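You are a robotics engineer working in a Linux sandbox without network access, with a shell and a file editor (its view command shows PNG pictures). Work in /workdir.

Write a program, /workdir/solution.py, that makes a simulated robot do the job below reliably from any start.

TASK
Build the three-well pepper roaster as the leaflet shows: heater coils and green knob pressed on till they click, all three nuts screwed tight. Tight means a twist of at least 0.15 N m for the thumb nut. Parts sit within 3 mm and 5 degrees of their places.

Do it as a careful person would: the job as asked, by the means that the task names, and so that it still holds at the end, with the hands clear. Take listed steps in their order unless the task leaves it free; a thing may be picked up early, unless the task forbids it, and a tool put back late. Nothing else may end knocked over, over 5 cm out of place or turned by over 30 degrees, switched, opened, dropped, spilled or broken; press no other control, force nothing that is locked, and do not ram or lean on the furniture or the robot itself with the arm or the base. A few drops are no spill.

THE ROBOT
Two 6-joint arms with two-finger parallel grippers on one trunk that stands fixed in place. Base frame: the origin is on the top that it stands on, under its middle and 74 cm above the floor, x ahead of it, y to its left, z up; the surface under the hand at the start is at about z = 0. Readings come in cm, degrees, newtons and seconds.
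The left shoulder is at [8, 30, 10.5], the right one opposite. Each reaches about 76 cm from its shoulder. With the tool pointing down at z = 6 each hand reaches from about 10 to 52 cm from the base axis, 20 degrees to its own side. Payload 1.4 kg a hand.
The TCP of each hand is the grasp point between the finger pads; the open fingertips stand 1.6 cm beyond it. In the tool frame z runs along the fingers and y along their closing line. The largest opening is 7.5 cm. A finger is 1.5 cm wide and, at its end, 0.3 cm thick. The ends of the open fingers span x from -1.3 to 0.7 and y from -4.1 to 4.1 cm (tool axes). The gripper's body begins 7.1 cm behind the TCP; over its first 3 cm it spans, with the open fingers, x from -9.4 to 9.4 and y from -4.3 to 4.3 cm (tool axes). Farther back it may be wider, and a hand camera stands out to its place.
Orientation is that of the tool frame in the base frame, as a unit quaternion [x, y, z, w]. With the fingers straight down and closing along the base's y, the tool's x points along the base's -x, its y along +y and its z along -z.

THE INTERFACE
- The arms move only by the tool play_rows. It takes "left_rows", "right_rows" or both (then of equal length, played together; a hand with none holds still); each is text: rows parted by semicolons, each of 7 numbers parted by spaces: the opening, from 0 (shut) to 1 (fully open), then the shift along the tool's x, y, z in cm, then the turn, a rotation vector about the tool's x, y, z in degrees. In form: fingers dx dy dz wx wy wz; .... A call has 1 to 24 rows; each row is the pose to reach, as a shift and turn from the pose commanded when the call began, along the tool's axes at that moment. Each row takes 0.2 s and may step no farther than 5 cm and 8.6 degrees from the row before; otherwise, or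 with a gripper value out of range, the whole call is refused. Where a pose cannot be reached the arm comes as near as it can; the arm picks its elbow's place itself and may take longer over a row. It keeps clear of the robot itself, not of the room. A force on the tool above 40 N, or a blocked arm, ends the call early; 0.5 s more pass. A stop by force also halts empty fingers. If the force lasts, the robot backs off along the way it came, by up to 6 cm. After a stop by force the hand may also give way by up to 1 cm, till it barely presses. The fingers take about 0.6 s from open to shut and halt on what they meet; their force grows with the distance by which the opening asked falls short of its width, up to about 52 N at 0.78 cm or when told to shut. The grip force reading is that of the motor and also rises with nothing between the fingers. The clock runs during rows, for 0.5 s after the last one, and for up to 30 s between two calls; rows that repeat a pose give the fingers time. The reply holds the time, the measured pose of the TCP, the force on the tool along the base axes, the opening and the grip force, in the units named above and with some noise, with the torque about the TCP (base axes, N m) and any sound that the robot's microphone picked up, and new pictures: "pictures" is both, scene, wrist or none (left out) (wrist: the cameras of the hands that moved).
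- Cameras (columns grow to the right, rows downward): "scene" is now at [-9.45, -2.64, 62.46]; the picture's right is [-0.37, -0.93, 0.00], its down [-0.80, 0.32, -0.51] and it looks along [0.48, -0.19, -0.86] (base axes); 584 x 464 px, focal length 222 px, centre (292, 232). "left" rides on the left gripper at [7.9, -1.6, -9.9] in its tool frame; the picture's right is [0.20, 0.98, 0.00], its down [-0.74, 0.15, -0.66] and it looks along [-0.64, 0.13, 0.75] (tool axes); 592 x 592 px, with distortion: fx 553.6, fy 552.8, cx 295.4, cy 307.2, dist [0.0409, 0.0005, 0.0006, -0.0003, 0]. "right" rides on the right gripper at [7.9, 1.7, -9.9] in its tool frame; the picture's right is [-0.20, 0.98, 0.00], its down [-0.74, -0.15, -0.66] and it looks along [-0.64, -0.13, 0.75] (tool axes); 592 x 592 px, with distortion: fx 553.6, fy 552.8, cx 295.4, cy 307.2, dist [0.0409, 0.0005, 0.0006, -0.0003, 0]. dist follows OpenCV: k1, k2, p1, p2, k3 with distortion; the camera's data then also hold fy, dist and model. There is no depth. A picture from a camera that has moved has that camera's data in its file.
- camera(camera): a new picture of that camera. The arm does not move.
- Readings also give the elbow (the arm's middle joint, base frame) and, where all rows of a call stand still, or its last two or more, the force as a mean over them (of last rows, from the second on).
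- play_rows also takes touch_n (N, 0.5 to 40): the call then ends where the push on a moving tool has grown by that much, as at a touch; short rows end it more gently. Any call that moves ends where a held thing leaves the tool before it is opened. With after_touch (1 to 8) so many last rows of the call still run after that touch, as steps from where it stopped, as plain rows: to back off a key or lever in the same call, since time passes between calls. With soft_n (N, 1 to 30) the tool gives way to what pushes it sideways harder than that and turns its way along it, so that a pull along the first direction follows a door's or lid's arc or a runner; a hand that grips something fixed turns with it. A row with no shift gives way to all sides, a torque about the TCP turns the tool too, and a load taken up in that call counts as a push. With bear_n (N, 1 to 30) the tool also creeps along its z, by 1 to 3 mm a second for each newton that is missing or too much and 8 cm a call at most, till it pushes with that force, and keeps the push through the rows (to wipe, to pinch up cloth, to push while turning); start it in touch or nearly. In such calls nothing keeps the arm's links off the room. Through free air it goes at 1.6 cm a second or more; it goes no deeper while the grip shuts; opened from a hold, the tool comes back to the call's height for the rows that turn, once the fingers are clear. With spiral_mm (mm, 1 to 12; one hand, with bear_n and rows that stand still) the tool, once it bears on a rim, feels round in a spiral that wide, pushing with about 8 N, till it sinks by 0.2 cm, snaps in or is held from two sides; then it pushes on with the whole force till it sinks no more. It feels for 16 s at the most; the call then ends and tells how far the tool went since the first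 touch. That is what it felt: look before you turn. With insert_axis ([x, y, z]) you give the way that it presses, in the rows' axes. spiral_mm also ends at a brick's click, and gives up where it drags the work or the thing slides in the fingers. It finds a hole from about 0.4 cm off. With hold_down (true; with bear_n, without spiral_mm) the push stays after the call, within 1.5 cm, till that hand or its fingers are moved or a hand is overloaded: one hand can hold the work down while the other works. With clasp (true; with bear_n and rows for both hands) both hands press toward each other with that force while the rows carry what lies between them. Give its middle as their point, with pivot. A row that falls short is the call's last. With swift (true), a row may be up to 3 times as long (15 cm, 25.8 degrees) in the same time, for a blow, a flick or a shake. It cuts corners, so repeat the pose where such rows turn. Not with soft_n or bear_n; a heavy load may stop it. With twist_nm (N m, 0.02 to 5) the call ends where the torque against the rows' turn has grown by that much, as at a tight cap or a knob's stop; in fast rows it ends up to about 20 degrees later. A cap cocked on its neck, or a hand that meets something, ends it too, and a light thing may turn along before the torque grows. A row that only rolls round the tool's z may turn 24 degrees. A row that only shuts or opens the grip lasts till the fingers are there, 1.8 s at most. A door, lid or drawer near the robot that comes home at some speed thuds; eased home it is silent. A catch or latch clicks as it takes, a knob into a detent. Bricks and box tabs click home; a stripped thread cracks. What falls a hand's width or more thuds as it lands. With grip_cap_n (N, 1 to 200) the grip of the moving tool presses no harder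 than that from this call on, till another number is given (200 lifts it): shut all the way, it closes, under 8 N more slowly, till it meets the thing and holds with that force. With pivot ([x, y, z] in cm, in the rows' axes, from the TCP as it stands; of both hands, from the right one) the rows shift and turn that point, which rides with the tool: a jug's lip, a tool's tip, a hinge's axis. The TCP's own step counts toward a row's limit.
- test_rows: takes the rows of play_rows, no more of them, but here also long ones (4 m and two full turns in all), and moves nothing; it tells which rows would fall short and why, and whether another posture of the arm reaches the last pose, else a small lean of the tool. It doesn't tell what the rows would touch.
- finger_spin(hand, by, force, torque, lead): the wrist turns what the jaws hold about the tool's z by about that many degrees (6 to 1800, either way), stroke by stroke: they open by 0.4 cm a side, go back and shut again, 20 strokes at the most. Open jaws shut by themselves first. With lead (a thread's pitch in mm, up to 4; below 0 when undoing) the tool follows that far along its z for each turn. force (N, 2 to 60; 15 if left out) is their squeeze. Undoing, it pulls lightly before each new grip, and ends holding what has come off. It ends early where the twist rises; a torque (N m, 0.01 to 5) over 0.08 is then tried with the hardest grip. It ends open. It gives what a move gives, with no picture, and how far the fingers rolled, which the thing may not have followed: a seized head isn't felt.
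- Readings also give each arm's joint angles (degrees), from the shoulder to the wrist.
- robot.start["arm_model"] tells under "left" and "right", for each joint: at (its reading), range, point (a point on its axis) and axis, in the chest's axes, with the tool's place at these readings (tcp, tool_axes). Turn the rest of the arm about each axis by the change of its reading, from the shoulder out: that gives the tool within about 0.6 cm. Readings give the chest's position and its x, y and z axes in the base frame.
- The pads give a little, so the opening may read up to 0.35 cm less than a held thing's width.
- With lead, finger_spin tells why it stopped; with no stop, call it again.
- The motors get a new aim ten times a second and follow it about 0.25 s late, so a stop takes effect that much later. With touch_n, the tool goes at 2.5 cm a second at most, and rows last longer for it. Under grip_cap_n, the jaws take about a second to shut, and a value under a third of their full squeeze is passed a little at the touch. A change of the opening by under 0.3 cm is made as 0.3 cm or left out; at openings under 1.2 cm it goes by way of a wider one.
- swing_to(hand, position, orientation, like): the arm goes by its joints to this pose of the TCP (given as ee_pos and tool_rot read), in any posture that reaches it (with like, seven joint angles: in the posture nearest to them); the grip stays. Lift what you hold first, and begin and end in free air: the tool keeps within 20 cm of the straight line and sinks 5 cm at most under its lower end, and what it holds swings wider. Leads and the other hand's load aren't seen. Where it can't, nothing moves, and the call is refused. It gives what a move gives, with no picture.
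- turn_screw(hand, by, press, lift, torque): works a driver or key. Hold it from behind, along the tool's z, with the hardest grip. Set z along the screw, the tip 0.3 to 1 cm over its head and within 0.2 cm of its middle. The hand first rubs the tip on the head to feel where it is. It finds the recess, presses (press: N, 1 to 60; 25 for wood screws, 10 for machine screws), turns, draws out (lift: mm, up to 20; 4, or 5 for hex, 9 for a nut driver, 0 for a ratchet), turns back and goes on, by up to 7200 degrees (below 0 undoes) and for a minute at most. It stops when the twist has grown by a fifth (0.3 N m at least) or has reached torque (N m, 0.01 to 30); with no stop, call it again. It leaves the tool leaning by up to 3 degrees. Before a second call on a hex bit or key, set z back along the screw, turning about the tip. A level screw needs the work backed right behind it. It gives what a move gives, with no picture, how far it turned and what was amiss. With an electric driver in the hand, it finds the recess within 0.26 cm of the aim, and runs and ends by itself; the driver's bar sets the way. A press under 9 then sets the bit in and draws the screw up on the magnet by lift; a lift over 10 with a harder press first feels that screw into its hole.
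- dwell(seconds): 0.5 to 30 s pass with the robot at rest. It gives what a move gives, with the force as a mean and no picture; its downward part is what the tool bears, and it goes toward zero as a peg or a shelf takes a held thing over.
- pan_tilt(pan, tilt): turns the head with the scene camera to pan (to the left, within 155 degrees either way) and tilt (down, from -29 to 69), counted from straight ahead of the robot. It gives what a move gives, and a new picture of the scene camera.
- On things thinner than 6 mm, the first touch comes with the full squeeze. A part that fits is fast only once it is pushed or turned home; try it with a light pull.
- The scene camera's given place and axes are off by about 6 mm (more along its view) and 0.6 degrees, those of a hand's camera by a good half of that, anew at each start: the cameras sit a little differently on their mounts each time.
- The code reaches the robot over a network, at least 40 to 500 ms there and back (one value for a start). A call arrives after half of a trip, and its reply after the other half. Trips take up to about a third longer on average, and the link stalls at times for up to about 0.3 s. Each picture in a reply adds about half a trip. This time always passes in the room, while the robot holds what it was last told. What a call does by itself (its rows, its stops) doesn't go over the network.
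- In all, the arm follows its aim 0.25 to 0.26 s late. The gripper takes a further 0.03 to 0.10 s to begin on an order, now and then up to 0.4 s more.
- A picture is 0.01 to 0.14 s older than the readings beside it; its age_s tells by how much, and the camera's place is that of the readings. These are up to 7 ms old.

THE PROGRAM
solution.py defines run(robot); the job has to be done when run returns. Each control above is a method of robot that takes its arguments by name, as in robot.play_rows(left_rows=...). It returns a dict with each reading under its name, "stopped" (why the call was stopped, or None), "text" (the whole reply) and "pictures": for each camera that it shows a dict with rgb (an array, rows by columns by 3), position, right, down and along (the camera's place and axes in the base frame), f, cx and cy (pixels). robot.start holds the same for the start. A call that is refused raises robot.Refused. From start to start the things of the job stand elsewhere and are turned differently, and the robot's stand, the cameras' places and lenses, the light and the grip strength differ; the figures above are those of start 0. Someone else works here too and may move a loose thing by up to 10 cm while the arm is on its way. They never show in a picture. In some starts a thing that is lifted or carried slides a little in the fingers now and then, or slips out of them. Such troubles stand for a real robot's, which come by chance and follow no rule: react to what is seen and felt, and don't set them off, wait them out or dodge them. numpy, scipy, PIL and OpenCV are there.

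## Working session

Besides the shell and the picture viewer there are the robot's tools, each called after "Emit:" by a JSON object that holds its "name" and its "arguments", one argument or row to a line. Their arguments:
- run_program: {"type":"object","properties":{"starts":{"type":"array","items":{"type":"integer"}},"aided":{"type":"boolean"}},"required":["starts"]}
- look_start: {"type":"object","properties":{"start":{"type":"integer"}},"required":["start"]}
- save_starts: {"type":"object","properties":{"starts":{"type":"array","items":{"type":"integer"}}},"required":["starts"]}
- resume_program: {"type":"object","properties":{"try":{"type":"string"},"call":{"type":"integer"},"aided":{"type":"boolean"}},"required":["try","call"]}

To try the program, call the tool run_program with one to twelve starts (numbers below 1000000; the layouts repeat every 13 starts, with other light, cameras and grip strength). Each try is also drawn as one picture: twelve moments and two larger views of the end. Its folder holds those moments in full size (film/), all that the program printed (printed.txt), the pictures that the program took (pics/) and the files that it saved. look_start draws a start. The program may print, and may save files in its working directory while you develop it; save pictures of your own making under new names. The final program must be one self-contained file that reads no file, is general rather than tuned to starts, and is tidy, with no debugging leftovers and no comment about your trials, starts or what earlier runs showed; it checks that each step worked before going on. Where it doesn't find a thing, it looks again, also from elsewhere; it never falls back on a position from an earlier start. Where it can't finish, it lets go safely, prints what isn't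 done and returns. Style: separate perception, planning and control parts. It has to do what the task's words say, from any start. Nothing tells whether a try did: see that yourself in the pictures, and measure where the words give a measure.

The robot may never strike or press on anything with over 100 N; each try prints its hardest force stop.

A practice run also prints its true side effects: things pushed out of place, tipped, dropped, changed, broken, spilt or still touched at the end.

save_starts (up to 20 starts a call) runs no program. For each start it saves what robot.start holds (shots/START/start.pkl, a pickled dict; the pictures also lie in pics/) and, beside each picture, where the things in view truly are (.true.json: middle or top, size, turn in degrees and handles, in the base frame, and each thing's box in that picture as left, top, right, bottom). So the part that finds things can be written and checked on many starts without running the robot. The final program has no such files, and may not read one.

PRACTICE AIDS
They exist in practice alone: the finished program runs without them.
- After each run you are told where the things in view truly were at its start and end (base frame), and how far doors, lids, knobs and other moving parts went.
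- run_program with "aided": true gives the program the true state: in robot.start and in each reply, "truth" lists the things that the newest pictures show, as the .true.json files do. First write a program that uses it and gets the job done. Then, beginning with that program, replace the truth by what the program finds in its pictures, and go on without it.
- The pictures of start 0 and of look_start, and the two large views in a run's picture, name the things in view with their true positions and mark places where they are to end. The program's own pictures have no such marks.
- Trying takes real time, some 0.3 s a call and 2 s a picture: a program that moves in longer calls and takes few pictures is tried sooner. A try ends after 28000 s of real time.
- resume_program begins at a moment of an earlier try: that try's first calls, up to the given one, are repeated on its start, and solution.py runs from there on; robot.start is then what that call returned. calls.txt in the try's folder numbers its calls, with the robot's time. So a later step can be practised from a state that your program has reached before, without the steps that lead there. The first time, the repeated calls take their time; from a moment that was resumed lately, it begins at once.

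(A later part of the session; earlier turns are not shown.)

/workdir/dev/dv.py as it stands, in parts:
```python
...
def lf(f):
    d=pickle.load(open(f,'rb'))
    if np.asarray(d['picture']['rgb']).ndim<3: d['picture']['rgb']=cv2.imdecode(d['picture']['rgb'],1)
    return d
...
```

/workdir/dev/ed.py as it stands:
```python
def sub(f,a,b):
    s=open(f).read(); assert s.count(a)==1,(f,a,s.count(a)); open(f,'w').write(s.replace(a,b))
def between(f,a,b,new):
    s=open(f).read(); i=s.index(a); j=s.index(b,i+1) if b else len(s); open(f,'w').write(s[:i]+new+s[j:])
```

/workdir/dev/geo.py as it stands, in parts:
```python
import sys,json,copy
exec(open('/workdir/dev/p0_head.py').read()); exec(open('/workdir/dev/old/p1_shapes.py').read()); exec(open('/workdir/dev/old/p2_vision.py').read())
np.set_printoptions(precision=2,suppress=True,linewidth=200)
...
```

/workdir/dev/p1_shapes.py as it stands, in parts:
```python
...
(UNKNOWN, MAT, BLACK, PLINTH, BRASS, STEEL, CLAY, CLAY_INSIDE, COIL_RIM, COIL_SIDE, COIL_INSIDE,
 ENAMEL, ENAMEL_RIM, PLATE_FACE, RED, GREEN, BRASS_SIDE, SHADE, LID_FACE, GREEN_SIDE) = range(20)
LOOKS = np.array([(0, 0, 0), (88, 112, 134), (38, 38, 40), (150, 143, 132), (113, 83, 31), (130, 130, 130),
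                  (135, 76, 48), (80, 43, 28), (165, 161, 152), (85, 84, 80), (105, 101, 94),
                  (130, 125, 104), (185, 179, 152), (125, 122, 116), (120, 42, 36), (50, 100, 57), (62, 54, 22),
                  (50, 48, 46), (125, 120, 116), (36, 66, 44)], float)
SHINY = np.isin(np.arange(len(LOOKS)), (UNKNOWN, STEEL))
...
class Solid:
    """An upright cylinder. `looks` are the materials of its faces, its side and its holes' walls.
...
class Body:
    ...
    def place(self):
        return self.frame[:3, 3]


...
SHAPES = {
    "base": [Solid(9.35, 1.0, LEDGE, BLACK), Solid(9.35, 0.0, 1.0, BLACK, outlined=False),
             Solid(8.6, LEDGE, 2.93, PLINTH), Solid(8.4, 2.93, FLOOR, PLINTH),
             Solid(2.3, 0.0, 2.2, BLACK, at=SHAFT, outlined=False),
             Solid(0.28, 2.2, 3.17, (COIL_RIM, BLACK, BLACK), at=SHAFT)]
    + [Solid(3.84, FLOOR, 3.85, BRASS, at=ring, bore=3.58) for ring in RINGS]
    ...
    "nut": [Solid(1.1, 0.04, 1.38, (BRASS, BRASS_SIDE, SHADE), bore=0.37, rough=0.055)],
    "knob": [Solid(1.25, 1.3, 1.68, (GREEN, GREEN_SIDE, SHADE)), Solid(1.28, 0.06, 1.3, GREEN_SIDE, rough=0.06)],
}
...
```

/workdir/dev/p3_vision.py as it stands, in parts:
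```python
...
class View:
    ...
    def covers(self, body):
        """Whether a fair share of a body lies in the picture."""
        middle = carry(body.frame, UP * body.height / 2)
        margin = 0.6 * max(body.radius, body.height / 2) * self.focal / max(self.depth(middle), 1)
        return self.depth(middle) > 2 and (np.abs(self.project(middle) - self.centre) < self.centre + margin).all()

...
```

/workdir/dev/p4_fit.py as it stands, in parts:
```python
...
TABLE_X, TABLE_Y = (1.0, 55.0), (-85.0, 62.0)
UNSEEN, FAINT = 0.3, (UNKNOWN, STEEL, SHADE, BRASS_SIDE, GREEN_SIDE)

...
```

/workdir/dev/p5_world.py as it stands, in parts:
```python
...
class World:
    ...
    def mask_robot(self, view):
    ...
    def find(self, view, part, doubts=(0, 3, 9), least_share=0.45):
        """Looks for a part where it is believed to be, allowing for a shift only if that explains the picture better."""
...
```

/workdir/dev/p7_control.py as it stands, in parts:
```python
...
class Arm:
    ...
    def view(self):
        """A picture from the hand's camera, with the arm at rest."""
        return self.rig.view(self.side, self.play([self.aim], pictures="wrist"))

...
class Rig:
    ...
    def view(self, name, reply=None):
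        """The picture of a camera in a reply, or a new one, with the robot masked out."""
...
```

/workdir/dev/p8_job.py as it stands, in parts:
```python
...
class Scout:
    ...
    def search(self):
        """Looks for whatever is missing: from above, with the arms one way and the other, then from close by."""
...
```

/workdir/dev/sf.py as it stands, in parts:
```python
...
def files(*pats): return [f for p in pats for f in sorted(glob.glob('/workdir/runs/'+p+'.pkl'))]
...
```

```bash
cd /workdir/dev; cat p2_robot.py dbg.py x4.py x5.py t4.py mk.sh
```

```text
# ======================================================================================
# The robot: the arms' kinematics and their bulk
# ======================================================================================
SHOULDER = {"left": np.array([6.0, 30.0, 10.49]), "right": np.array([6.0, -30.0, 10.49])}
MIRROR, OTHER = {"left": -1.0, "right": 1.0}, {"left": "right", "right": "left"}
PARKED = np.array([0.0, -50.0, 100.0, 60.0, 90.0, 0.0])
JOINT_LOW = np.array([-148.0, -88.0, 2.0, -88.0, 2.0, -118.0])
JOINT_HIGH = np.array([173.0, 118.0, 175.0, 88.0, 178.0, 118.0])
SHOULDER_OUT, UPPER_ARM, FOREARM, FOREARM_BEND = 2.0, 26.403, 25.221, 13.751
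WRIST, HAND, TCP_OFFSET = 7.4, 16.625, 4.4
FINGERS_DOWN = np.diag([-1.0, 1.0, -1.0])


def hand_rotation(heading, pitch=0.0, roll=0.0):
    """Fingers down, leaning by `pitch` toward `heading`, then rolled about their own axis."""
    return about_z(heading) @ about_y(-pitch) @ FINGERS_DOWN @ about_z(roll)


def linkage(side, joints):
    """The tool's pose, and a point on and the axis of each joint."""
    sign = MIRROR[side]
    swing = about_z(sign * joints[0])
    across = swing[:, 1]
    shoulder = SHOULDER[side] + SHOULDER_OUT * swing[:, 0]
    elbow = shoulder + UPPER_ARM * (swing @ about_y(joints[1]))[:, 2]
    wrist = elbow + FOREARM * (swing @ about_y(joints[1] + joints[2] - FOREARM_BEND))[:, 2]
    bent = swing @ about_y(joints[1] + joints[2] + joints[3] - 180)
    hub = wrist - WRIST * bent[:, 2]
    tool = bent @ about_x(sign * (90 - joints[4])) @ FINGERS_DOWN @ about_z(sign * joints[5])
    points = np.array([SHOULDER[side], shoulder, elbow, wrist, hub, hub])
    axes = np.array([sign * UP, across, across, across, -sign * bent[:, 0], sign * tool[:, 2]])
    return pose(hub + HAND * tool[:, 2] + TCP_OFFSET * tool[:, 0], tool), points, axes


def tool_pose(side, joints):
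    return linkage(side, joints)[0]


def joints_for(side, tool):
    """Joint angles for a pose of the tool, or None where the arm is too short."""
    sign, fingers = MIRROR[side], tool[:3, 2]
    hub = tool[:3, 3] - HAND * fingers - TCP_OFFSET * tool[:3, 0] - SHOULDER[side]
    heading = bearing(hub)
    out, across = direction(heading), direction(heading + 90)
    pitch = np.arctan2(fingers @ out, -fingers[2])
    wrist = np.array([hub @ out - SHOULDER_OUT - WRIST * np.sin(pitch), hub[2] + WRIST * np.cos(pitch)])
    span = np.linalg.norm(wrist)
    elbow = (UPPER_ARM ** 2 + FOREARM ** 2 - span ** 2) / (2 * UPPER_ARM * FOREARM)
    if abs(elbow) > 1:
        return None
    inner = np.arccos(np.clip((UPPER_ARM ** 2 + span ** 2 - FOREARM ** 2) / (2 * UPPER_ARM * span), -1, 1))
    second = np.degrees(np.arctan2(wrist[0], wrist[1]) - inner)
    third = 180 - np.degrees(np.arccos(elbow)) + FOREARM_BEND
    aside = np.degrees(np.arcsin(np.clip(fingers @ across, -1, 1)))
    rest = (about_z(heading) @ about_y(-np.degrees(pitch)) @ about_x(aside) @ FINGERS_DOWN).T @ tool[:3, :3]
    return np.array([sign * heading, second, third, 180 - np.degrees(pitch) - second - third,
                     90 - sign * aside, sign * bearing(rest[:, 0])])


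def joint_room(joints):
    """Degrees to the nearest joint limit. Those of a nearly straight elbow are worth less."""
    if joints is None:
        return -90.0
    return float(min((joints - JOINT_LOW).min(), (JOINT_HIGH - joints).min(), (joints[2] - 20) / 3))


def joint_twists(side, joints, pivot):
    """Twist about the pivot for one degree of each joint, as columns."""
    _, points, axes = linkage(side, joints)
    return np.vstack([np.radians(np.cross(axes, pivot - points)).T, axes.T])


def weight_torques(side, joints):
    """What the arm's own weight puts on each joint, in N m."""
    tool, points, axes = linkage(side, joints)
    masses = [(1.5, (points[1] + points[2]) / 2, 2), (1.0, (points[2] + points[3]) / 2, 3), (0.5, points[3], 3),
              (0.4, points[4], 4), (0.9, carry(tool, (-3, 0, -11)), 6)]
    torques = np.zeros(6)
    for mass, middle, borne in masses:
        lever = middle - points[:borne]
        torques[:borne] += 0.0981 * mass * (lever[:, 0] * axes[:borne, 1] - lever[:, 1] * axes[:borne, 0])
    return torques


STIFFNESS = np.radians([80.0, 80.0, 80.0, 10.0, 10.0, 10.0])
FRICTION = np.array([0.33, 0.7, 0.85, 0.9, 0.8, 0.7])


def bearing_down(side, joints, force, point):
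    """How far the joints' commands have to lead them for the tool to bear down at a point with a force."""
    return -force * np.degrees(joint_twists(side, joints, point)[2]) / 100 / STIFFNESS


WIDEST, TIP = 7.5, 1.6
# A finger's cross sections in the tool frame: z, front x, back x, inner and outer y beyond half the gap.
FINGER = np.array([(1.6, 0.6, -0.54, -0.06, 0.19), (0.6, 0.58, -1.7, 0.0, 0.42), (-0.6, 0.53, -2.71, 0.06, 0.62),
                   (-2.6, 0.54, -4.48, 0.19, 1.41), (-4.8, 0.6, -9.0, 0.31, 2.27), (-6.3, 0.6, -9.9, 0.38, 2.83)])
HOUSING = np.array([(-6.35, 0.9, -10.0, -4.0, 4.0), (-8.5, 0.9, -10.0, -4.0, 4.0)])
CAMERA_CASE = np.array([(0.0, 2.0, -2.0, -2.0, 2.0), (-2.6, 2.0, -2.0, -2.0, 2.0)])
CAMERA_MOUNT = {"left": pose((7.89, -1.66, -9.93), turn((-34.41, -27.98, 74.76))),
                "right": pose((7.89, 1.66, -9.93), turn((-29.49, -36.2, 96.85)))}
POLE = (np.array([-1.0, 0.0, 3.0]), np.array([-12.0, 0.0, 60.0]), 4.0)
FEET = ([Body([Solid(4.8, 0, 4.0, UNKNOWN)], pose(POLE[0] * (1, 1, 0)))]
        + [Body([Solid(4.6, 0, 13.5, UNKNOWN)] + [Solid(4.0, 0, 0.8, UNKNOWN, at=(0, y)) for y in (-6.5, 6.5)],
                pose(shoulder * (1, 1, 0))) for shoulder in SHOULDER.values()])


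def corners(sections):
    """The four corners of each cross section, as (section, corner, xyz)."""
    return sections[:, [[1, 3, 0], [2, 3, 0], [2, 4, 0], [1, 4, 0]]]


def finger_blocks(gap):
    one = corners(FINGER) + (0, gap / 2, 0)
    return [one, one * (1, -1, 1)]


def hand_blocks(side, gap):
    return finger_blocks(gap) + [corners(HOUSING), carry(CAMERA_MOUNT[side], corners(CAMERA_CASE))]


def arm_capsules(side, joints):
    """The links behind the gripper, each as two ends and a radius."""
    tool, points, axes = linkage(side, joints)
    _, shoulder, elbow, wrist, hub, _ = points
    outward = -axes[4] * MIRROR[side]
    knee = elbow + 0.238 * np.cross(wrist - elbow, axes[2]) + 0.056 * (wrist - elbow)
    return [(shoulder, elbow, 4.2), (elbow, knee, 5.4), (knee, wrist, 4.0), (wrist, wrist + 6 * outward, 3.6),
            (hub + 4 * outward, hub + 8 * outward, 3.4), (hub, carry(tool, (-TCP_OFFSET, 0, -10.5)), 3.3),
            (carry(tool, (-1, 0, -12)), carry(tool @ CAMERA_MOUNT[side], (0, 0, -3)), 1.6)]


# The robot keeps these points of a right hand out of these capsules on its body, each two ends and a radius.
GUARDED_HAND = np.array([(x, sign * y, z) for sign in (-1, 1) for x, y, z in
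                         ((-7.7, 5.1, -6.7), (-5.2, 4.9, -5.5), (-2.7, 4.6, -4.2), (-0.2, 4.4, -3.0), (-0.4, 5.2, -6.6),
                          (-8.1, 2.4, -8.0), (-0.9, 1.8, -0.1))] + [(8.2, 2.0, -12.5)])
GUARDED_BODY = ([(2.3, 0, 3.7, -23, 0, 60, 4.3), (-0.7, -3.5, 4.5, -0.7, 3.5, 4.5, 4.0)]
                + [(6, y, 0, 6, y, 8.2, 4.6) for y in (-30, 30)]
                + [(7.1, y - 7.8, z, 7.1, y + 7.8, z, 4.0) for y in (-30, 30) for z in (2.0, 4.9)])


def guard_gap(side, joints):
    """How far a commanded posture is from those that the robot refuses, lest it meet itself."""
    tool, points, axes = linkage(side, joints)
    places = np.vstack([carry(tool, GUARDED_HAND * (1, MIRROR[side], 1)), points[4] - 8.6 * MIRROR[side] * axes[4]])[:, None]
    body = np.vstack([GUARDED_BODY, np.r_[points[1], points[2], 6.0]])
    starts, spans = body[:, :3], body[:, 3:6] - body[:, :3]
    shares = np.clip(((places - starts) * spans).sum(-1) / (spans ** 2).sum(-1), 0, 1)
    return (np.linalg.norm(places - starts - shares[..., None] * spans, axis=-1) - body[:, 6]).min()


import pickle,time,json,os,sys,traceback,types
np.set_printoptions(precision=2,suppress=True,linewidth=220)
_src=open('/workdir/dev/dv.py').read()
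exec(_src[_src.index('def loadp'):_src.index('#END')])
LOG=open('log.txt','w')
def log(*a): print(*a,file=LOG,flush=True)
def say(*a): print(*a); log(*a)
class Spy:
    def __init__(s,robot,n=0): s.r=robot; s.n=n; s.start=robot.start; s.Refused=robot.Refused; s.last=robot.start; s.truth=robot.start.get('truth'); s.t=robot.start['time_s']
    def __getattr__(s,k):
        if k.startswith('__'): raise AttributeError(k)
        f=getattr(s.r,k)
        def g(**kw):
            r=f(**kw); s.n+=1; s.last=r; s.t=r.get('time_s',s.t)
            if r.get('pictures') and r.get('truth'): s.truth=r['truth']
            ex=[l for l in r['text'].split('\n') if 'out of reach' in l or not l.startswith(('left','right','chest','head','time','truth','picture','stops so far'))]
            if ex and k!='camera': (log if ex==['heard: snap'] else say)('  [%d t=%.0f] %s'%(s.n,s.t,' | '.join(ex)[:300]))
            return r
        return g
JOB=[None]
def wrap(cls,name,after=None,before=None):
    old=getattr(cls,name)
    def f(self,*a,**k):
        b=before(self,*a,**k) if before else None
        r=old(self,*a,**k)
        if after: after(self,r,b,*a,**k)
        return r
    setattr(cls,name,f)
def N(): return JOB[0].rig.robot.n
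def _view(self,v,b,name,reply=None):
    r=self.robot; v.tag='%03d_%s'%(r.n,name)
    p={k:x for k,x in (reply or r.last)['pictures'][name].items()}; p['rgb']=cv2.imencode('.png',np.asarray(p['rgb']))[1]
    cov=self.world.belief.cov; pickle.dump(dict(name=name,world=self.world,truth=r.truth,picture=p),open('v%s.pkl'%v.tag,'wb'))
wrap(Rig,'view',_view)
wrap(World,'find',lambda s,f,b,v,p,*a,**k: log('     %s %s %.2f/%d%s'%(getattr(v,'tag',''),p.kind,f.share,f.count,'' if f.good else '!'),f.twist))
wrap(Arm,'ease',lambda s,g,b,tool,*a,**k: log('    [%d] ease %s'%(N(),s.side),'miss %.2f'%s.miss(tool),s.hand.true_joints-g,'F',s.force))
wrap(Arm,'push',lambda s,g,b,tool,pt,fs,*a,**k: log('    [%d] push %.0f'%(N(),fs[-1]),s.force,(s.hand.frame-tool)[:3,3],s.sounds))
PLAYS=[]
wrap(Arm,'play',lambda s,r,b,aims,*a,**k: PLAYS.append((N(),s.side,s.load and s.load.kind,np.array(aims[-3:]),s.hand.joints,s.force,s.twist,s.hand.gap,r[s.side+'_grasp_force'])))
def _sink(s,ok,b,arm,goal,gate,bottom): (log if ok else say)('   [%d] sink %s gate %.1f'%(N(),arm.load.kind,gate),ok,'from',b[0][:3],'to',rel(JOB[0],arm.load,goal),b[1])
wrap(Fitter,'sink',_sink,lambda s,arm,goal,gate,bottom:(rel(JOB[0],arm.load,goal),true_rel(JOB[0],arm.load)))
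wrap(Fitter,'pick',lambda s,r,b,arm,part,plan: log('  [%d] picked gap %.2f'%(N(),arm.hand.gap),motion_twist(part.relative@plan.hold,ORIGIN)),
   lambda s,arm,part,plan: log('[%d t=%.0f] pick'%(N(),s.rig.robot.t),part.kind,part.place[:2],plan.side,'pitch %.0f'%plan.pitch,'yaw %.0f roll %.0f'%(bearing(part.frame[:3,:3]@plan.hold[:3,1])-90,np.degrees(plan.hold[2,1])),'merit %.1f %.1f'%(plan.taking,plan.merit)))
wrap(Fitter,'fit',lambda s,r,p,arm: (log('  [%d] fitted'%N(),p.relative[:3,3]-p.seat,'lean %.1f'%lean(p.relative),true_rel(JOB[0],p)),save(JOB[0],p.kind+str(N()))),lambda s,arm: arm.load)
wrap(Fitter,'screw',lambda s,r,b,p: save(JOB[0],'tight'+str(N())))
wrap(World,'lose',None,lambda s,p: say('  [%d] lose'%N(),p.kind,p.place))
wrap(Job,'recover',None,lambda s,k,t: (say('  [%d t=%.0f] recover'%(N(),s.rig.robot.t),k,[(a.hand.gap,a.hand.frame[:3,3].round(1).tolist()) for a in s.arms.values() if a.hand.frame[2,3]<27 or a.load]),log(t),save(s,'trouble%d'%N())))
wrap(Scout,'survey',lambda s,r,b: (audit(JOB[0]),save(JOB[0],'survey')))
wrap(Scout,'look_at',lambda s,r,b,side,t,*a,**k: log('  [%d] look_at'%N(),side,t,r is not None,[p.kind for p in s.world.missing()]))
def audit(job):
    W=job.world; ts=things(job); o=''
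    for t in ts:
        F=truth_frame(t); k=KIND[t['name']]
        if not any(p.known and p.kind==k and flat_distance(p.place,F[:3,3])<3 for p in W.parts): o+=' UNMATCHED %s %s'%(k,F[:2,3])
    (say if o or W.missing() else log)('  survey t=%.0f missing'%job.rig.robot.t,[p.kind for p in W.missing()],o)
def rel(job,part,goal):
    D=inverse(job.world.base.frame@goal)@part.frame
    return np.r_[goal[:3,:3]@D[:3,3],goal[:3,:3]@turn_vector(D[:3,:3])]
def things(job):
    t=job.rig.robot.truth
    return [x for x in (t['things'] if isinstance(t,dict) else t or []) if x['name'] in KIND]
def true_rel(job,part):
    ts=things(job); c=[t for t in ts if KIND[t['name']]==part.kind]
    if not c: return ''
    t=min(c,key=lambda t:flat_distance(t['centre'],part.place)); return 'TRUE %s %s tilt %s'%(t['centre'][:2],t['foot_top_z'],t['tilt'])
def save(job,name):
    r=job.rig.robot; job.rig.robot=None; pickle.dump((job,r.n,r.truth),open('ck_%s.pkl'%name,'wb')); job.rig.robot=r; log('CHECKPOINT',name,'call',r.n,'t',r.t); pickle.dump(PLAYS,open('plays.pkl','wb'))
def load(robot,path):
    import glob
    job,n,tr_=pickle.load(open(glob.glob('/workdir/runs/'+path)[0],'rb')); job.rig.robot=Spy(robot,n); job.rig.robot.truth=tr_; JOB[0]=job; return job
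def fresh(robot):
    JOB[0]=Job(Spy(robot)); return JOB[0]
def fill(job):
    W=job.world; ts=things(job)
    for p in W.parts:
        if p.known and p.carrier is None and ts and not any(KIND[t['name']]==p.kind and flat_distance(p.place,truth_frame(t)[:3,3])<3 for t in ts): say('  not in truth',p.kind,p.place[:2])
    for t in ts:
        F=truth_frame(t); k=KIND[t['name']]; ps=[p for p in W.parts if p.kind==k]
        if k=='base' and W.base.known and abs(wrapped(bearing(W.base.frame[:3,0])-bearing(F[:3,0])))>20: W.base.known=False
        if not any(p.known and flat_distance(p.place,F[:3,3])<3 for p in ps):
            fr=[p for p in ps if not p.known]
            (log if fr else say)('  filled' if fr else '  WRONG',k,F[:2,3])
            if fr: fr[0].stand_at(F,0.5)
    W.take_bounds()
_m=types.ModuleType('solmod'); sys.modules['solmod']=_m
for _k,_v in list(globals().items()):
    if isinstance(_v,type) and _k in ('Belief','Mounted','Hand','Part','World','Arm','Rig','Job','Grip','Body','Solid','Plan','Stance','Scout','Fitter','Trouble','BaseMoved'): _v.__module__='solmod'; setattr(_m,_k,_v)

def guarded(f):
    try: f()
    except (Trouble,JOB[0].rig.robot.Refused) as e: say('STOPPED',N(),e)
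    except Exception: t=traceback.format_exc(); log(t); print('CRASH',N(),t[-350:]); save(JOB[0],'crash')
def conclude(job):
    guarded(job.wind_up); job.report(); job.rig.view('scene'); say('end call %d t=%.0f cpu=%.0f'%(N(),job.rig.robot.t,time.process_time())); save(job,'end')
def run(robot):
    job=fresh(robot)
    def go():
        job.scout.survey()
        for _ in range(1):
            job.fetch('knob'); save(job,'held'); job.advance('knob')
    guarded(go); conclude(job)
def run(robot):
    job=fresh(robot); guarded(job.build); conclude(job)
from dv import *
def truthworld(st):
    r=pickle.load(open(f'/workdir/shots/{st}/start.pkl','rb')); W=world_of(r); seen=[]
    for f in glob.glob(f'/workdir/shots/{st}/pics/*.true.json'):
        d=json.load(open(f)); d=d['things'] if isinstance(d,dict) else d
        for t in d:
            if t['name'] in KIND:
                F=truth_frame(t); ps=[p for p in W.parts if p.kind==KIND[t['name']]]
                if not any(p.known and flat_distance(p.place,F[:3,3])<1 for p in ps): [p for p in ps if not p.known][0].stand_at(F,0.1)
    for s,h in W.hands.items(): h.read(np.r_[ASIDE[s],PARKED[1:]],np.zeros(6),7.5)
    W.take_bounds(); return W
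if __name__=='__main__':
  for st in map(int,sys.argv[1:]):
    W=truthworld(st); o=f'{st} base {W.base.place[:2]}: '; t0=time.time()
    for kind in ('coil','well','shell','plate','nut','lid','knob'):
        ps=[p for p in W.parts if p.kind==kind and p.known]; o+='\n  '+kind
        for p,s in zip(ps,SEATS[kind]):
            pl=plan_transfer(W,p,W.base.frame@pose(s))
            o+=' | NONE %s'%p.place[:2] if pl is None else ' | %s p%.0f %.1f/%.1f'%(pl.side[0],pl.pitch,pl.taking,pl.merit)
            p.mount(W.base,pose(s),spread_of(0,0))
    print(o.replace('\n  ',' ## '),'%.0fs'%(time.time()-t0))
#!/bin/bash
cd /workdir/dev; cat p[0-9]_*.py dbg.py "$@" > ../solution.py; python -m py_compile ../solution.py
```

```bash
cd /workdir/dev; sed -n 74,110p p8_job.py; cat dv.py | head -50
```

```text
        raise Trouble("the base is not to be found")

    def follow_base(self):
        """Finds the base again after it has been moved, by the largest thing on it."""
        view, base = self.overlook(), self.world.base
        outer = max(self.world.built(), key=lambda part: self.world.edges_in_view(view, part))
        base.loosen(spread_of((5, 5, 0), (0, 0, 8)))
        self.world.find(view, outer, (0,))
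        self.world.find_all(view, self.world.built())

    def refresh(self, kind):
        """Makes sure that the picture of the table is up to date before a part of this kind is fetched."""
        self.take_in(self.rig.view("scene"))
        if self.world.missing():
            self.search()
        if self.world.missing(kind):
            self.world.unsearched[:] = 1.0


# ======================================================================================
# The job: taking a part and fitting it
# ======================================================================================
NUDGES = [(0, 0, 0), (0, 0, 0), (0.16, 0, 0), (-0.16, 0, 0), (0, 0.16, 0), (0, -0.16, 0)]
PRESSES, LIGHT_PULL = (8, 15, 22, 28, 33, 37, 52), 4.5
RUNNING_GRIP, TIGHT, STIFFENING = 20, 0.25, 0.09


class BaseMoved(Trouble):
    """The base is not where it was."""


def holds(arm, kind):
    return abs(arm.hand.gap + 0.1 - GRIPS[kind].width) < min(0.45, 0.5 * GRIPS[kind].width)


class Fitter:
    def __init__(self, rig):
import sys,json,copy,pickle,time,glob,os
for _f in sorted(glob.glob('/workdir/dev/p[0-9]_*.py')): exec(compile(open(_f).read(),_f,'exec'))
np.set_printoptions(precision=2,suppress=True,linewidth=200)
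def loadp(f):
    d=json.load(open(f+'.json')); d['rgb']=cv2.imread(f+'.png')[:,:,::-1]; return d
def draw(v,outs,sc=1,rot=True,text=''):
    im=cv2.resize(np.clip(v.rgb,0,255).astype(np.uint8),None,fx=sc,fy=sc,interpolation=cv2.INTER_CUBIC).copy()
    h=cv2.resize(v.hidden.astype(np.uint8),im.shape[1::-1],interpolation=cv2.INTER_NEAREST)
    im[(h>0)&(cv2.erode(h,np.ones((3,3)))==0)]=(255,0,255)
    for o in outs:
        if not len(o): continue
        off,w=o.search(3)
        for p,a,b in zip(o.pixels,off,w):
            c=(0,255,0) if b>0.2 and abs(a)<1 else (255,255,0) if b>0.2 else (255,0,0)
            q=((p+0.5)*sc-0.5).round().astype(int); cv2.rectangle(im,tuple(q),tuple(q+(1 if sc>1 else 0)),c,-1)
    im=np.ascontiguousarray(im[::-1,::-1]) if rot and im.shape[0]==im.shape[1] else im
    cv2.putText(im,text,(4,14),0,0.45,(255,255,0),1)
    return im
def drawall(W,v,sc=1,text='',sp=4):
    return draw(v,[body_outline(v,p.body,W.bodies([p]),sp) for p in W.parts if p.known],sc,text=text)
def sheet(ims,cols,out='/tmp/m1.png'):
    h=max(i.shape[0] for i in ims); w=max(i.shape[1] for i in ims)
    W=np.zeros((h*((len(ims)+cols-1)//cols),w*min(cols,len(ims)),3),np.uint8)
    for k,i in enumerate(ims): W[k//cols*h:k//cols*h+i.shape[0],k%cols*w:k%cols*w+i.shape[1]]=i
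    cv2.imwrite(out,W[:,:,::-1])
KIND={'roaster base':'base','clay well':'well','heater coil':'coil','roaster shell':'shell','roaster top plate':'plate','well lid':'lid','thumb nut':'nut','green knob':'knob'}
def read_pose(r,s): return pose(r[s+'_ee_pos'],Rotation.from_quat(r[s+'_tool_rot']).as_matrix())
def world_of(r):
    W=World()
    for s,h in W.hands.items(): h.read(joints_for(s,read_pose(r,s)),np.zeros(6),r[s+'_finger_gap'])
    return W
def truth_frame(t):
    T=pose([*t['centre'][:2],t['foot_top_z'][0]],about_z(t['yaw']+90))
    return T@pose([2.1,0,0]) if t['name']=='roaster base' else T
#END
sys.modules.setdefault('solmod',sys.modules[__name__])
def lv(run,tag):
    return lf(glob.glob(f'/workdir/runs/{run}/v{tag}_*.pkl')[0])
def lf(f):
    d=pickle.load(open(f,'rb'))
    if np.asarray(d['picture']['rgb']).ndim<3: d['picture']['rgb']=cv2.imdecode(d['picture']['rgb'],1)
    return d
def crop(run,tag,x,y,w,s=480):
    im=np.ascontiguousarray(np.asarray(lv(run,tag)['picture']['rgb'])[::-1,::-1]); return (255*(cv2.resize(im[y:y+w,x:x+w],(s,s),interpolation=cv2.INTER_CUBIC)/255.)**.75).astype(np.uint8)
def ck(path):
    return pickle.load(open(glob.glob('/workdir/runs/'+path)[0],'rb'))[0]
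def redraw(run,tag,sc=1):
    d=lv(run,tag); W=d['world']; v=W.view(d['name'],d['picture']); W.mask_robot(v)
    for p in W.parts:
        if p.known and v.covers(p.body): W.find(v,p)
```

```bash
cd /workdir/dev; cat > /tmp/t.py <<'E'
import sys; sys.path.insert(0,'/workdir/dev')
from sf import *
import dv
fs=[f for f in files('02[0-5]*/v*_right','02[0-5]*/v*_left')]
opts={'old':SHAPES['knob'],
 'new':[Solid(1.244,0.9,1.645,GREEN),Solid(1.31,0.04,0.9,GREEN,rough=0.06)],
 'side':[Solid(1.244,0.9,1.645,GREEN_SIDE),Solid(1.31,0.04,0.9,GREEN_SIDE,rough=0.06)],
 'mix':[Solid(1.244,0.9,1.645,(GREEN,GREEN,GREEN)),Solid(1.31,0.04,0.9,GREEN,rough=0.09)],}
print(len(fs))
for f in fs:
    d=lf(f); W=d['world']; p=[p for p in W.parts if p.kind=='knob'][0]
    if not p.known: continue
    v=W.view(d['name'],d['picture']); W.mask_robot(v)
    if not(v.covers(p.body) and np.linalg.norm(p.place-v.eye)<25): continue
    o=f[-30:]+' %s'%type(p.carrier).__name__
    for k,s in opts.items():
        SHAPES['knob']=s
        d=lf(f); W=d['world']; p=[p for p in W.parts if p.kind=='knob'][0]; v=W.view(d['name'],d['picture']); W.mask_robot(v)
        ft=W.find(v,p,least_share=0.3); o+=' | %s %.2f/%d %s'%(k,ft.share,ft.count,np.round(ft.twist[:3],2))
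    print(o)
E
python /tmp/t.py | awk 'NR%2==1' | cut -c1-220 | head -20
```

```text
171
runs/021_start1/v326_right.pkl NoneType | old 0.61/54 [0.1  0.04 0.01] | new 0.57/34 [ 0.08  0.08 -0.01] | side 0.51/31 [ 0.13  0.08 -0.02] | mix 0.64/38 [ 0.09  0.07 -0.  ]
runs/021_start1/v328_right.pkl NoneType | old 0.68/87 [0.03 0.01 0.01] | new 0.70/61 [0.03 0.02 0.03] | side 0.53/45 [0.03 0.03 0.02] | mix 0.77/66 [0.03 0.02 0.02]
runs/021_start1/v334_right.pkl Hand | old 0.38/39 [-0.01  0.04  0.02] | new 0.46/30 [-0.02  0.04  0.05] | side 0.50/34 [-0.03  0.04  0.05] | mix 0.47/31 [-0.02  0.04  0.05]
runs/021_start1/v336_right.pkl Hand | old 0.32/33 [-0.01  0.03  0.01] | new 0.29/19 [-0.03  0.04  0.06] | side 0.32/21 [-0.03  0.05  0.05] | mix 0.30/20 [-0.02  0.04  0.07]
runs/023_start1/v018_right.pkl NoneType | old 0.69/72 [-0.24  0.62 -0.17] | new 0.75/57 [-0.27  0.55 -0.02] | side 0.60/46 [-0.27  0.55 -0.01] | mix 0.78/60 [-0.27  0.56 -0.03]
runs/023_start1/v022_right.pkl NoneType | old 0.51/72 [-0.02  0.01  0.02] | new 0.53/58 [-0.02  0.    0.06] | side 0.26/28 [0.   0.   0.03] | mix 0.54/59 [-0.02  0.    0.06]
runs/023_start1/v027_right.pkl Hand | old 0.43/41 [ 0.02 -0.01  0.02] | new 0.54/36 [0.   0.   0.04] | side 0.70/48 [ 0.   -0.    0.05] | mix 0.55/37 [0.   0.   0.04]
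runs/023_start1/v032_right.pkl Hand | old 0.37/36 [ 0.01 -0.01  0.02] | new 0.46/32 [ 0.01 -0.01  0.04] | side 0.68/47 [ 0.01 -0.01  0.05] | mix 0.47/32 [ 0.01 -0.01  0.04]
runs/023_start1/v037_right.pkl Hand | old 0.38/36 [ 0.01 -0.01  0.01] | new 0.45/31 [ 0.   -0.    0.04] | side 0.68/47 [ 0.   -0.01  0.05] | mix 0.46/31 [ 0.   -0.    0.04]
runs/023_start1/v042_right.pkl Hand | old 0.37/36 [ 0.01 -0.01  0.01] | new 0.45/31 [ 0.   -0.    0.04] | side 0.69/47 [-0.   -0.01  0.04] | mix 0.46/32 [ 0.   -0.    0.04]
runs/023_start1/v047_right.pkl Hand | old 0.39/37 [ 0.   -0.    0.01] | new 0.48/33 [-0.   -0.    0.03] | side 0.70/48 [-0.   -0.    0.04] | mix 0.48/33 [-0.   -0.    0.03]
runs/023_start1/v052_right.pkl Hand | old 0.38/36 [ 0.   -0.    0.01] | new 0.46/32 [-0.   -0.    0.03] | side 0.71/48 [-0.   -0.    0.04] | mix 0.47/33 [-0.   -0.    0.03]
uns/023_start11/v015_right.pkl NoneType | old 0.00/0 [0. 0. 0.] | new 0.00/0 [0. 0. 0.] | side 0.00/0 [0. 0. 0.] | mix 0.00/0 [0. 0. 0.]
runs/023_start2/v033_right.pkl NoneType | old 0.69/88 [-0.09  0.03 -0.03] | new 0.69/65 [-0.09  0.    0.04] | side 0.59/56 [-0.09 -0.    0.04] | mix 0.70/66 [-0.09  0.01  0.03]
runs/023_start2/v038_right.pkl Hand | old 0.62/56 [-0.    0.02  0.01] | new 0.60/39 [0.01 0.03 0.03] | side 0.77/50 [0.   0.03 0.04] | mix 0.61/40 [0.01 0.03 0.03]
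runs/023_start2/v043_right.pkl Hand | old 0.40/37 [ 0.01 -0.01  0.01] | new 0.53/34 [-0.    0.    0.03] | side 0.70/47 [-0.01  0.    0.03] | mix 0.54/35 [-0.    0.    0.03]
runs/023_start2/v051_right.pkl Hand | old 0.43/40 [ 0.   -0.    0.01] | new 0.52/35 [-0.   -0.    0.03] | side 0.72/49 [-0.01 -0.    0.03] | mix 0.53/35 [-0.   -0.    0.03]
```

```bash
cd /workdir/dev; cat > /tmp/t.py <<'E'
import sys; sys.path.insert(0,'/workdir/dev')
from sf import *
fs=[f for f in files('02[0-5]*/v*_right','02[0-5]*/v*_left')]
SHAPES['knob']=[Solid(1.244,0.9,1.645,GREEN),Solid(1.31,0.04,0.9,GREEN,rough=0.08)]
cols=[(50,100,57),(44,86,50),(40,78,46),(36,72,40),(32,66,36),(28,60,30)]
R={}
for f in fs:
    d=lf(f); W=d['world']; p=[p for p in W.parts if p.kind=='knob'][0]
    if not p.known: continue
    v=W.view(d['name'],d['picture']); W.mask_robot(v)
    if not(v.covers(p.body) and np.linalg.norm(p.place-v.eye)<25): continue
    row=[]
    for c in cols:
        LOOKS[GREEN]=c
        d=lf(f); W=d['world']; p=[p for p in W.parts if p.kind=='knob'][0]; v=W.view(d['name'],d['picture']); W.mask_robot(v)
        row.append(W.find(v,p,least_share=0.3).share)
    if max(row)>0.1: R.setdefault(p.carrier is None,[]).append(row)
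for k,r in R.items(): print('loose' if k else 'held',len(r)); print(np.percentile(r,[0,20,50,80],axis=0))
E
python /tmp/t.py; ls t*.py; cat t1.py; cat s1.py
```

```text
loose 10
[[0.5  0.43 0.37 0.33 0.29 0.26]
 [0.61 0.56 0.52 0.48 0.47 0.42]
 [0.71 0.67 0.62 0.58 0.56 0.54]
 [0.77 0.71 0.68 0.65 0.6  0.56]]
held 24
[[0.3  0.33 0.32 0.3  0.3  0.28]
 [0.46 0.63 0.65 0.64 0.63 0.59]
 [0.48 0.67 0.68 0.66 0.64 0.61]
 [0.57 0.7  0.71 0.71 0.71 0.69]]
t1.py
t10.py
t11.py
t12.py
t13.py
t14.py
t15.py
t16.py
t17.py
t2.py
t3.py
t4.py
t5.py
t6.py
t7.py
t8.py
t9.py
from dv import *
ims=[]
for n,s in ((1,'right'),(2,'right'),(4,'left'),(6,'right'),(8,'left'),(0,'left')):
    st=pickle.load(open(f'../shots/{n}/start.pkl','rb')); W=world_of(st)
    v=W.view(s,st['pictures'][s]); f=W.observe_fingers(v)
    h=W.hands[s]; o=finger_outline(v,[carry((np.eye(4) if f.good else twist_motion(f.twist,h.frame[:3,3]))@h.frame,b) for b in finger_blocks(h.gap)],5)
    if n==0: W.mask_robot(v)
    ims.append(cv2.resize(draw(v,[o],2),None,fx=.35,fy=.35,interpolation=cv2.INTER_AREA) if 0 else draw(v,[o])[:440])
sheet(ims,3)
from sf import *
def lid(G): return [Solid(G['R'],G['z0'],G['z1'],LID_FACE),Solid(G['k'],G['k0'],G['k1'],RED),Solid(G['kt'],G['k1'],G['k2'],RED),Solid(1.0,G['z1'],G['k0'],LID_FACE,outlined=False),Solid(2.3,0,G['z0'],SHADE,outlined=False)]
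G=dict(R=3.05,z0=0.8,z1=1.1,k=0.88,k0=1.62,k1=2.85,kt=0.72,k2=3.12); SHAPES['lid']=lid(G)
L=gather(files('021*/v30[7-9]*','021*/v3[12]*'),'lid',26); G=shapefit(L,lid,G,[k for k in G if k not in('R','z1')]); L1=L; G1=G
ims=[draw(e[0],[body_outline(e[0],Body(lid(G),e[1]),e[2],3)]) for e in L[-2:]]
def knob(G): return [Solid(G['R'],G['z1'],G['z2'],(GREEN,GREEN_SIDE,SHADE)),Solid(G['r'],G['z0'],G['z1'],GREEN_SIDE,rough=0.06)]
G=dict(R=1.25,z2=1.7,z1=1.2,r=1.3,z0=0.05); SHAPES['knob']=knob(G)
L=gather(files('021*/v32[5-9]*','021*/v33*'),'knob',26); G=shapefit(L,knob,G,['r','z1','z0'],sd=0.1)
for e in L: print(e[0].tag,(inverse(e[1])@e[0].frame)[:3,3])
sheet(ims[:1]+[draw(e[0],[body_outline(e[0],Body(knob(G),e[1]),e[2],3)]) for e in (L[0],L[-4])],3)
```

```bash
cd /workdir/dev; python - <<'E'
from ed import *
sub('p1_shapes.py','''    "knob": [Solid(1.25, 1.3, 1.68, (GREEN, GREEN_SIDE, SHADE)), Solid(1.28, 0.06, 1.3, GREEN_SIDE, rough=0.06)],''','''    "knob": [Solid(1.245, 0.9, 1.645, GREEN), Solid(1.31, 0.04, 0.9, GREEN, rough=0.08)],''')
sub('p1_shapes.py','LID_FACE, GREEN_SIDE) = range(20)','LID_FACE) = range(19)')
sub('p1_shapes.py','(50, 100, 57)','(45, 89, 51)')
sub('p1_shapes.py','(125, 120, 116), (36, 66, 44)]','(125, 120, 116)]')
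sub('p4_fit.py','BRASS_SIDE, GREEN_SIDE)','BRASS_SIDE)')
E
grep -n GREEN_SIDE p*.py
cat > /tmp/t.py <<'E'
import sys; sys.path.insert(0,'/workdir/dev')
from dv import *
for f in sorted(glob.glob('/workdir/runs/02[1-7]*/v0[012]*_scene.pkl'))[:60]:
    d=lf(f); W=d['world']; p=[p for p in W.parts if p.kind=='knob'][0]; was=p.known and p.place.copy()
    if p.carrier is not None: continue
    p.known=False
    v=W.view(d['name'],d['picture']); W.mask_robot(v); W.search(v,'knob')
    t=d['truth']; t=t['things'] if isinstance(t,dict) else t
    tt=[x['centre'][:2] for x in t or [] if x['name']=='green knob']
    print(f[14:],p.known and (p.place[:2],round(W.find(v,p).share,2)),tt)
E
python /tmp/t.py
```

```text
Traceback (most recent call last):
  File "/tmp/t.py", line 7, in <module>
    v=W.view(d['name'],d['picture']); W.mask_robot(v); W.search(v,'knob')
                                                       ~~~~~~~~^^^^^^^^^^
  File "/workdir/dev/p5_world.py", line 335, in search
    barred = [place for lost, place in self.vacated if lost == kind and view.camera.carrier is None]
                                       ^^^^^^^^^^^^
AttributeError: 'World' object has no attribute 'vacated'
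```

```bash
cd /workdir/dev; (python t4.py 0 2 7 9 12 > /tmp/a.txt &  python t4.py 1 6 10 4 8 11 > /tmp/b.txt; wait); cat /tmp/a.txt /tmp/b.txt
```

```text
0 base [ 30.5 -25. ]:  ## coil | r p0 2.6/2.5 | r p7 2.7/2.4 | r p-20 2.4/2.0 ## well | r p28 2.7/1.9 | r p28 2.8/2.0 | r p28 2.4/1.7 ## shell | r p35 2.8/1.2 ## plate | r p21 2.0/1.5 ## nut | r p14 2.7/1.8 ## lid | r p21 2.7/2.2 | r p14 2.1/1.9 | r p21 2.8/2.2 ## knob | r p-28 2.7/1.2 18s
2 base [ 28.5  -24.67]:  ## coil | r p0 2.6/2.6 | r p14 2.7/2.4 | r p-28 2.5/1.7 ## well | r p28 2.8/1.9 | r p28 2.8/2.0 | r p35 2.6/1.7 ## shell | r p35 2.8/1.1 ## plate | r p21 2.8/1.5 ## nut ## lid | r p21 2.8/2.2 | r p21 2.8/2.2 | r p21 2.8/2.2 ## knob | r p-36 2.4/0.6 16s
7 base [ 30.5 -25. ]:  ## coil | r p0 2.7/2.5 | r p7 2.7/2.4 | r p-28 2.2/1.7 ## well | r p28 2.8/1.9 | r p28 2.8/2.0 | r p35 2.7/1.6 ## shell | r p35 2.8/1.2 ## plate | r p21 2.5/1.5 ## nut | r p14 2.7/1.8 ## lid | r p21 2.8/2.2 | r p21 2.8/2.2 | r p21 2.8/2.2 ## knob | r p-28 2.6/1.2 16s
9 base [ 29.2 -24.7]:  ## coil | r p0 2.7/2.6 | r p7 2.7/2.4 | r p-20 2.3/1.9 ## well | r p28 2.8/1.9 | r p28 2.8/2.0 | r p35 2.1/1.4 ## shell | r p35 2.8/1.1 ## plate | r p21 2.6/1.5 ## nut | r p14 2.8/1.8 ## lid | r p14 2.7/2.2 | r p21 2.8/2.2 | r p21 2.8/2.2 ## knob | r p-36 2.3/0.9 16s
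12 base [ 30.5 -25. ]:  ## coil | r p0 2.7/2.5 | r p7 2.8/2.4 | r p-20 2.4/2.0 ## well | r p28 2.7/1.9 | r p28 2.8/2.0 | r p35 2.6/1.6 ## shell | r p35 2.8/1.2 ## plate | r p21 2.5/1.5 ## nut ## lid | r p14 2.7/2.2 | r p21 2.8/2.2 | r p21 2.8/2.2 ## knob | r p-28 2.7/1.2 16s
1 base [ 30.5 -15. ]:  ## coil | r p7 2.8/2.5 | r p21 2.7/2.0 | r p35 2.2/0.8 ## well | r p28 2.8/2.0 | l p35 2.8/1.9 | r p50 2.8/1.4 ## shell | r p35 2.8/1.4 ## plate | r p21 2.5/1.6 ## nut | r p21 2.5/1.8 | r p-28 2.3/1.1 | r p14 2.7/1.8 ## lid | r p21 2.8/2.2 | r p21 2.8/2.2 | r p21 2.8/2.2 ## knob | r p-20 2.8/1.5 25s
6 base [ 30.5 -15. ]:  ## coil | r p7 2.5/2.4 | r p14 2.7/2.3 | r p42 2.5/0.7 ## well | r p28 2.8/2.0 | l p35 2.8/1.9 | r p50 2.6/1.4 ## shell | r p35 2.8/1.4 ## plate | r p21 2.5/1.6 ## nut | r p21 2.5/1.8 | r p21 2.8/1.8 ## lid | r p14 2.5/2.1 | r p21 2.8/2.2 | r p21 2.8/2.2 ## knob | r p-20 2.8/1.5 24s
10 base [ 30.6 -14. ]:  ## coil | r p7 2.8/2.5 | r p21 2.7/2.0 | l p28 2.8/0.7 ## well | r p28 2.8/2.0 | l p35 2.8/1.9 | r p50 2.5/1.4 ## shell | r p35 2.8/1.4 ## plate | r p21 2.5/1.6 ## nut | r p21 2.7/1.8 | l p35 1.8/1.2 | r p14 2.7/1.8 ## lid | r p21 2.8/2.2 | r p21 2.8/2.2 | r p35 2.5/1.8 ## knob | r p-20 2.7/1.5 26s
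4 base [32.1   5.57]:  ## coil | l p14 2.8/2.4 | l p7 2.7/2.4 ## well | l p28 2.8/2.0 | l p28 2.8/1.9 | l p28 2.8/1.8 ## shell | l p42 2.4/1.1 ## plate | r p28 2.3/1.6 ## nut | l p21 2.8/1.8 | l p14 2.8/1.8 | r p21 2.7/1.8 ## lid | l p21 2.7/2.2 | l p21 2.7/2.2 | l p21 2.3/2.0 ## knob | l p-20 2.7/1.6 25s
8 base [34.7   5.46]:  ## coil | l p14 2.8/2.3 | l p7 2.8/2.4 | l p14 2.8/1.5 ## well | l p28 2.8/2.0 | l p28 2.8/1.9 | l p28 2.8/1.8 ## shell | l p35 2.8/1.4 ## plate | r p28 2.6/1.5 ## nut | l p21 2.8/1.8 | r p21 2.8/1.8 | l p28 2.8/1.6 ## lid | l p21 2.7/2.2 | l p-28 2.8/1.7 | l p21 2.6/2.2 ## knob | r p-20 2.6/1.6 26s
11 base [32.4   5.84]:  ## coil | l p14 2.7/2.4 | l p7 2.5/2.4 ## well | l p28 2.7/2.0 | l p28 2.7/1.9 | l p28 2.8/1.8 ## shell | l p35 2.7/1.4 ## plate | r p28 2.5/1.6 ## nut | l p21 2.8/1.8 | r p35 2.4/1.4 | r p21 2.7/1.7 ## lid | l p21 2.7/2.2 | l p21 2.7/2.2 | l p21 2.7/2.2 ## knob | l p-20 2.7/1.6 18s
```

```bash
cd /workdir/dev; sed -i 's/    if p.carrier is not None: continue/    W.vacated=[]\n    if p.carrier is not None or not hasattr(W,"unsearched"): continue/' /tmp/t.py; python /tmp/t.py | cut -c1-140 | head -24; ./mk.sh x5.py
```

```text
023_start1/v005_scene.pkl (array([14.09, -8.76]), np.float64(0.92)) [[13.5, -8.2]]
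023_start1/v008_scene.pkl (array([14.16, -8.87]), np.float64(0.93)) [[13.5, -8.2]]
023_start1/v015_scene.pkl (array([14.08, -8.72]), np.float64(0.93)) [[13.5, -8.2]]
023_start11/v005_scene.pkl (array([13.16,  3.61]), np.float64(0.95)) [[13.6, 4.3]]
023_start11/v012_scene.pkl (array([13.25,  3.57]), np.float64(0.95)) [[13.6, 4.3]]
023_start11/v019_scene.pkl (array([17.29, -3.86]), np.float64(0.95)) [[17.5, -3.2]]
023_start2/v005_scene.pkl (array([ 17.74, -17.69]), np.float64(0.87)) [[17.1, -17.1]]
023_start2/v008_scene.pkl (array([ 17.76, -17.67]), np.float64(0.89)) [[17.1, -17.1]]
023_start2/v028_scene.pkl (array([ 17.06, -17.41]), np.float64(0.88)) [[17.1, -17.1]]
```

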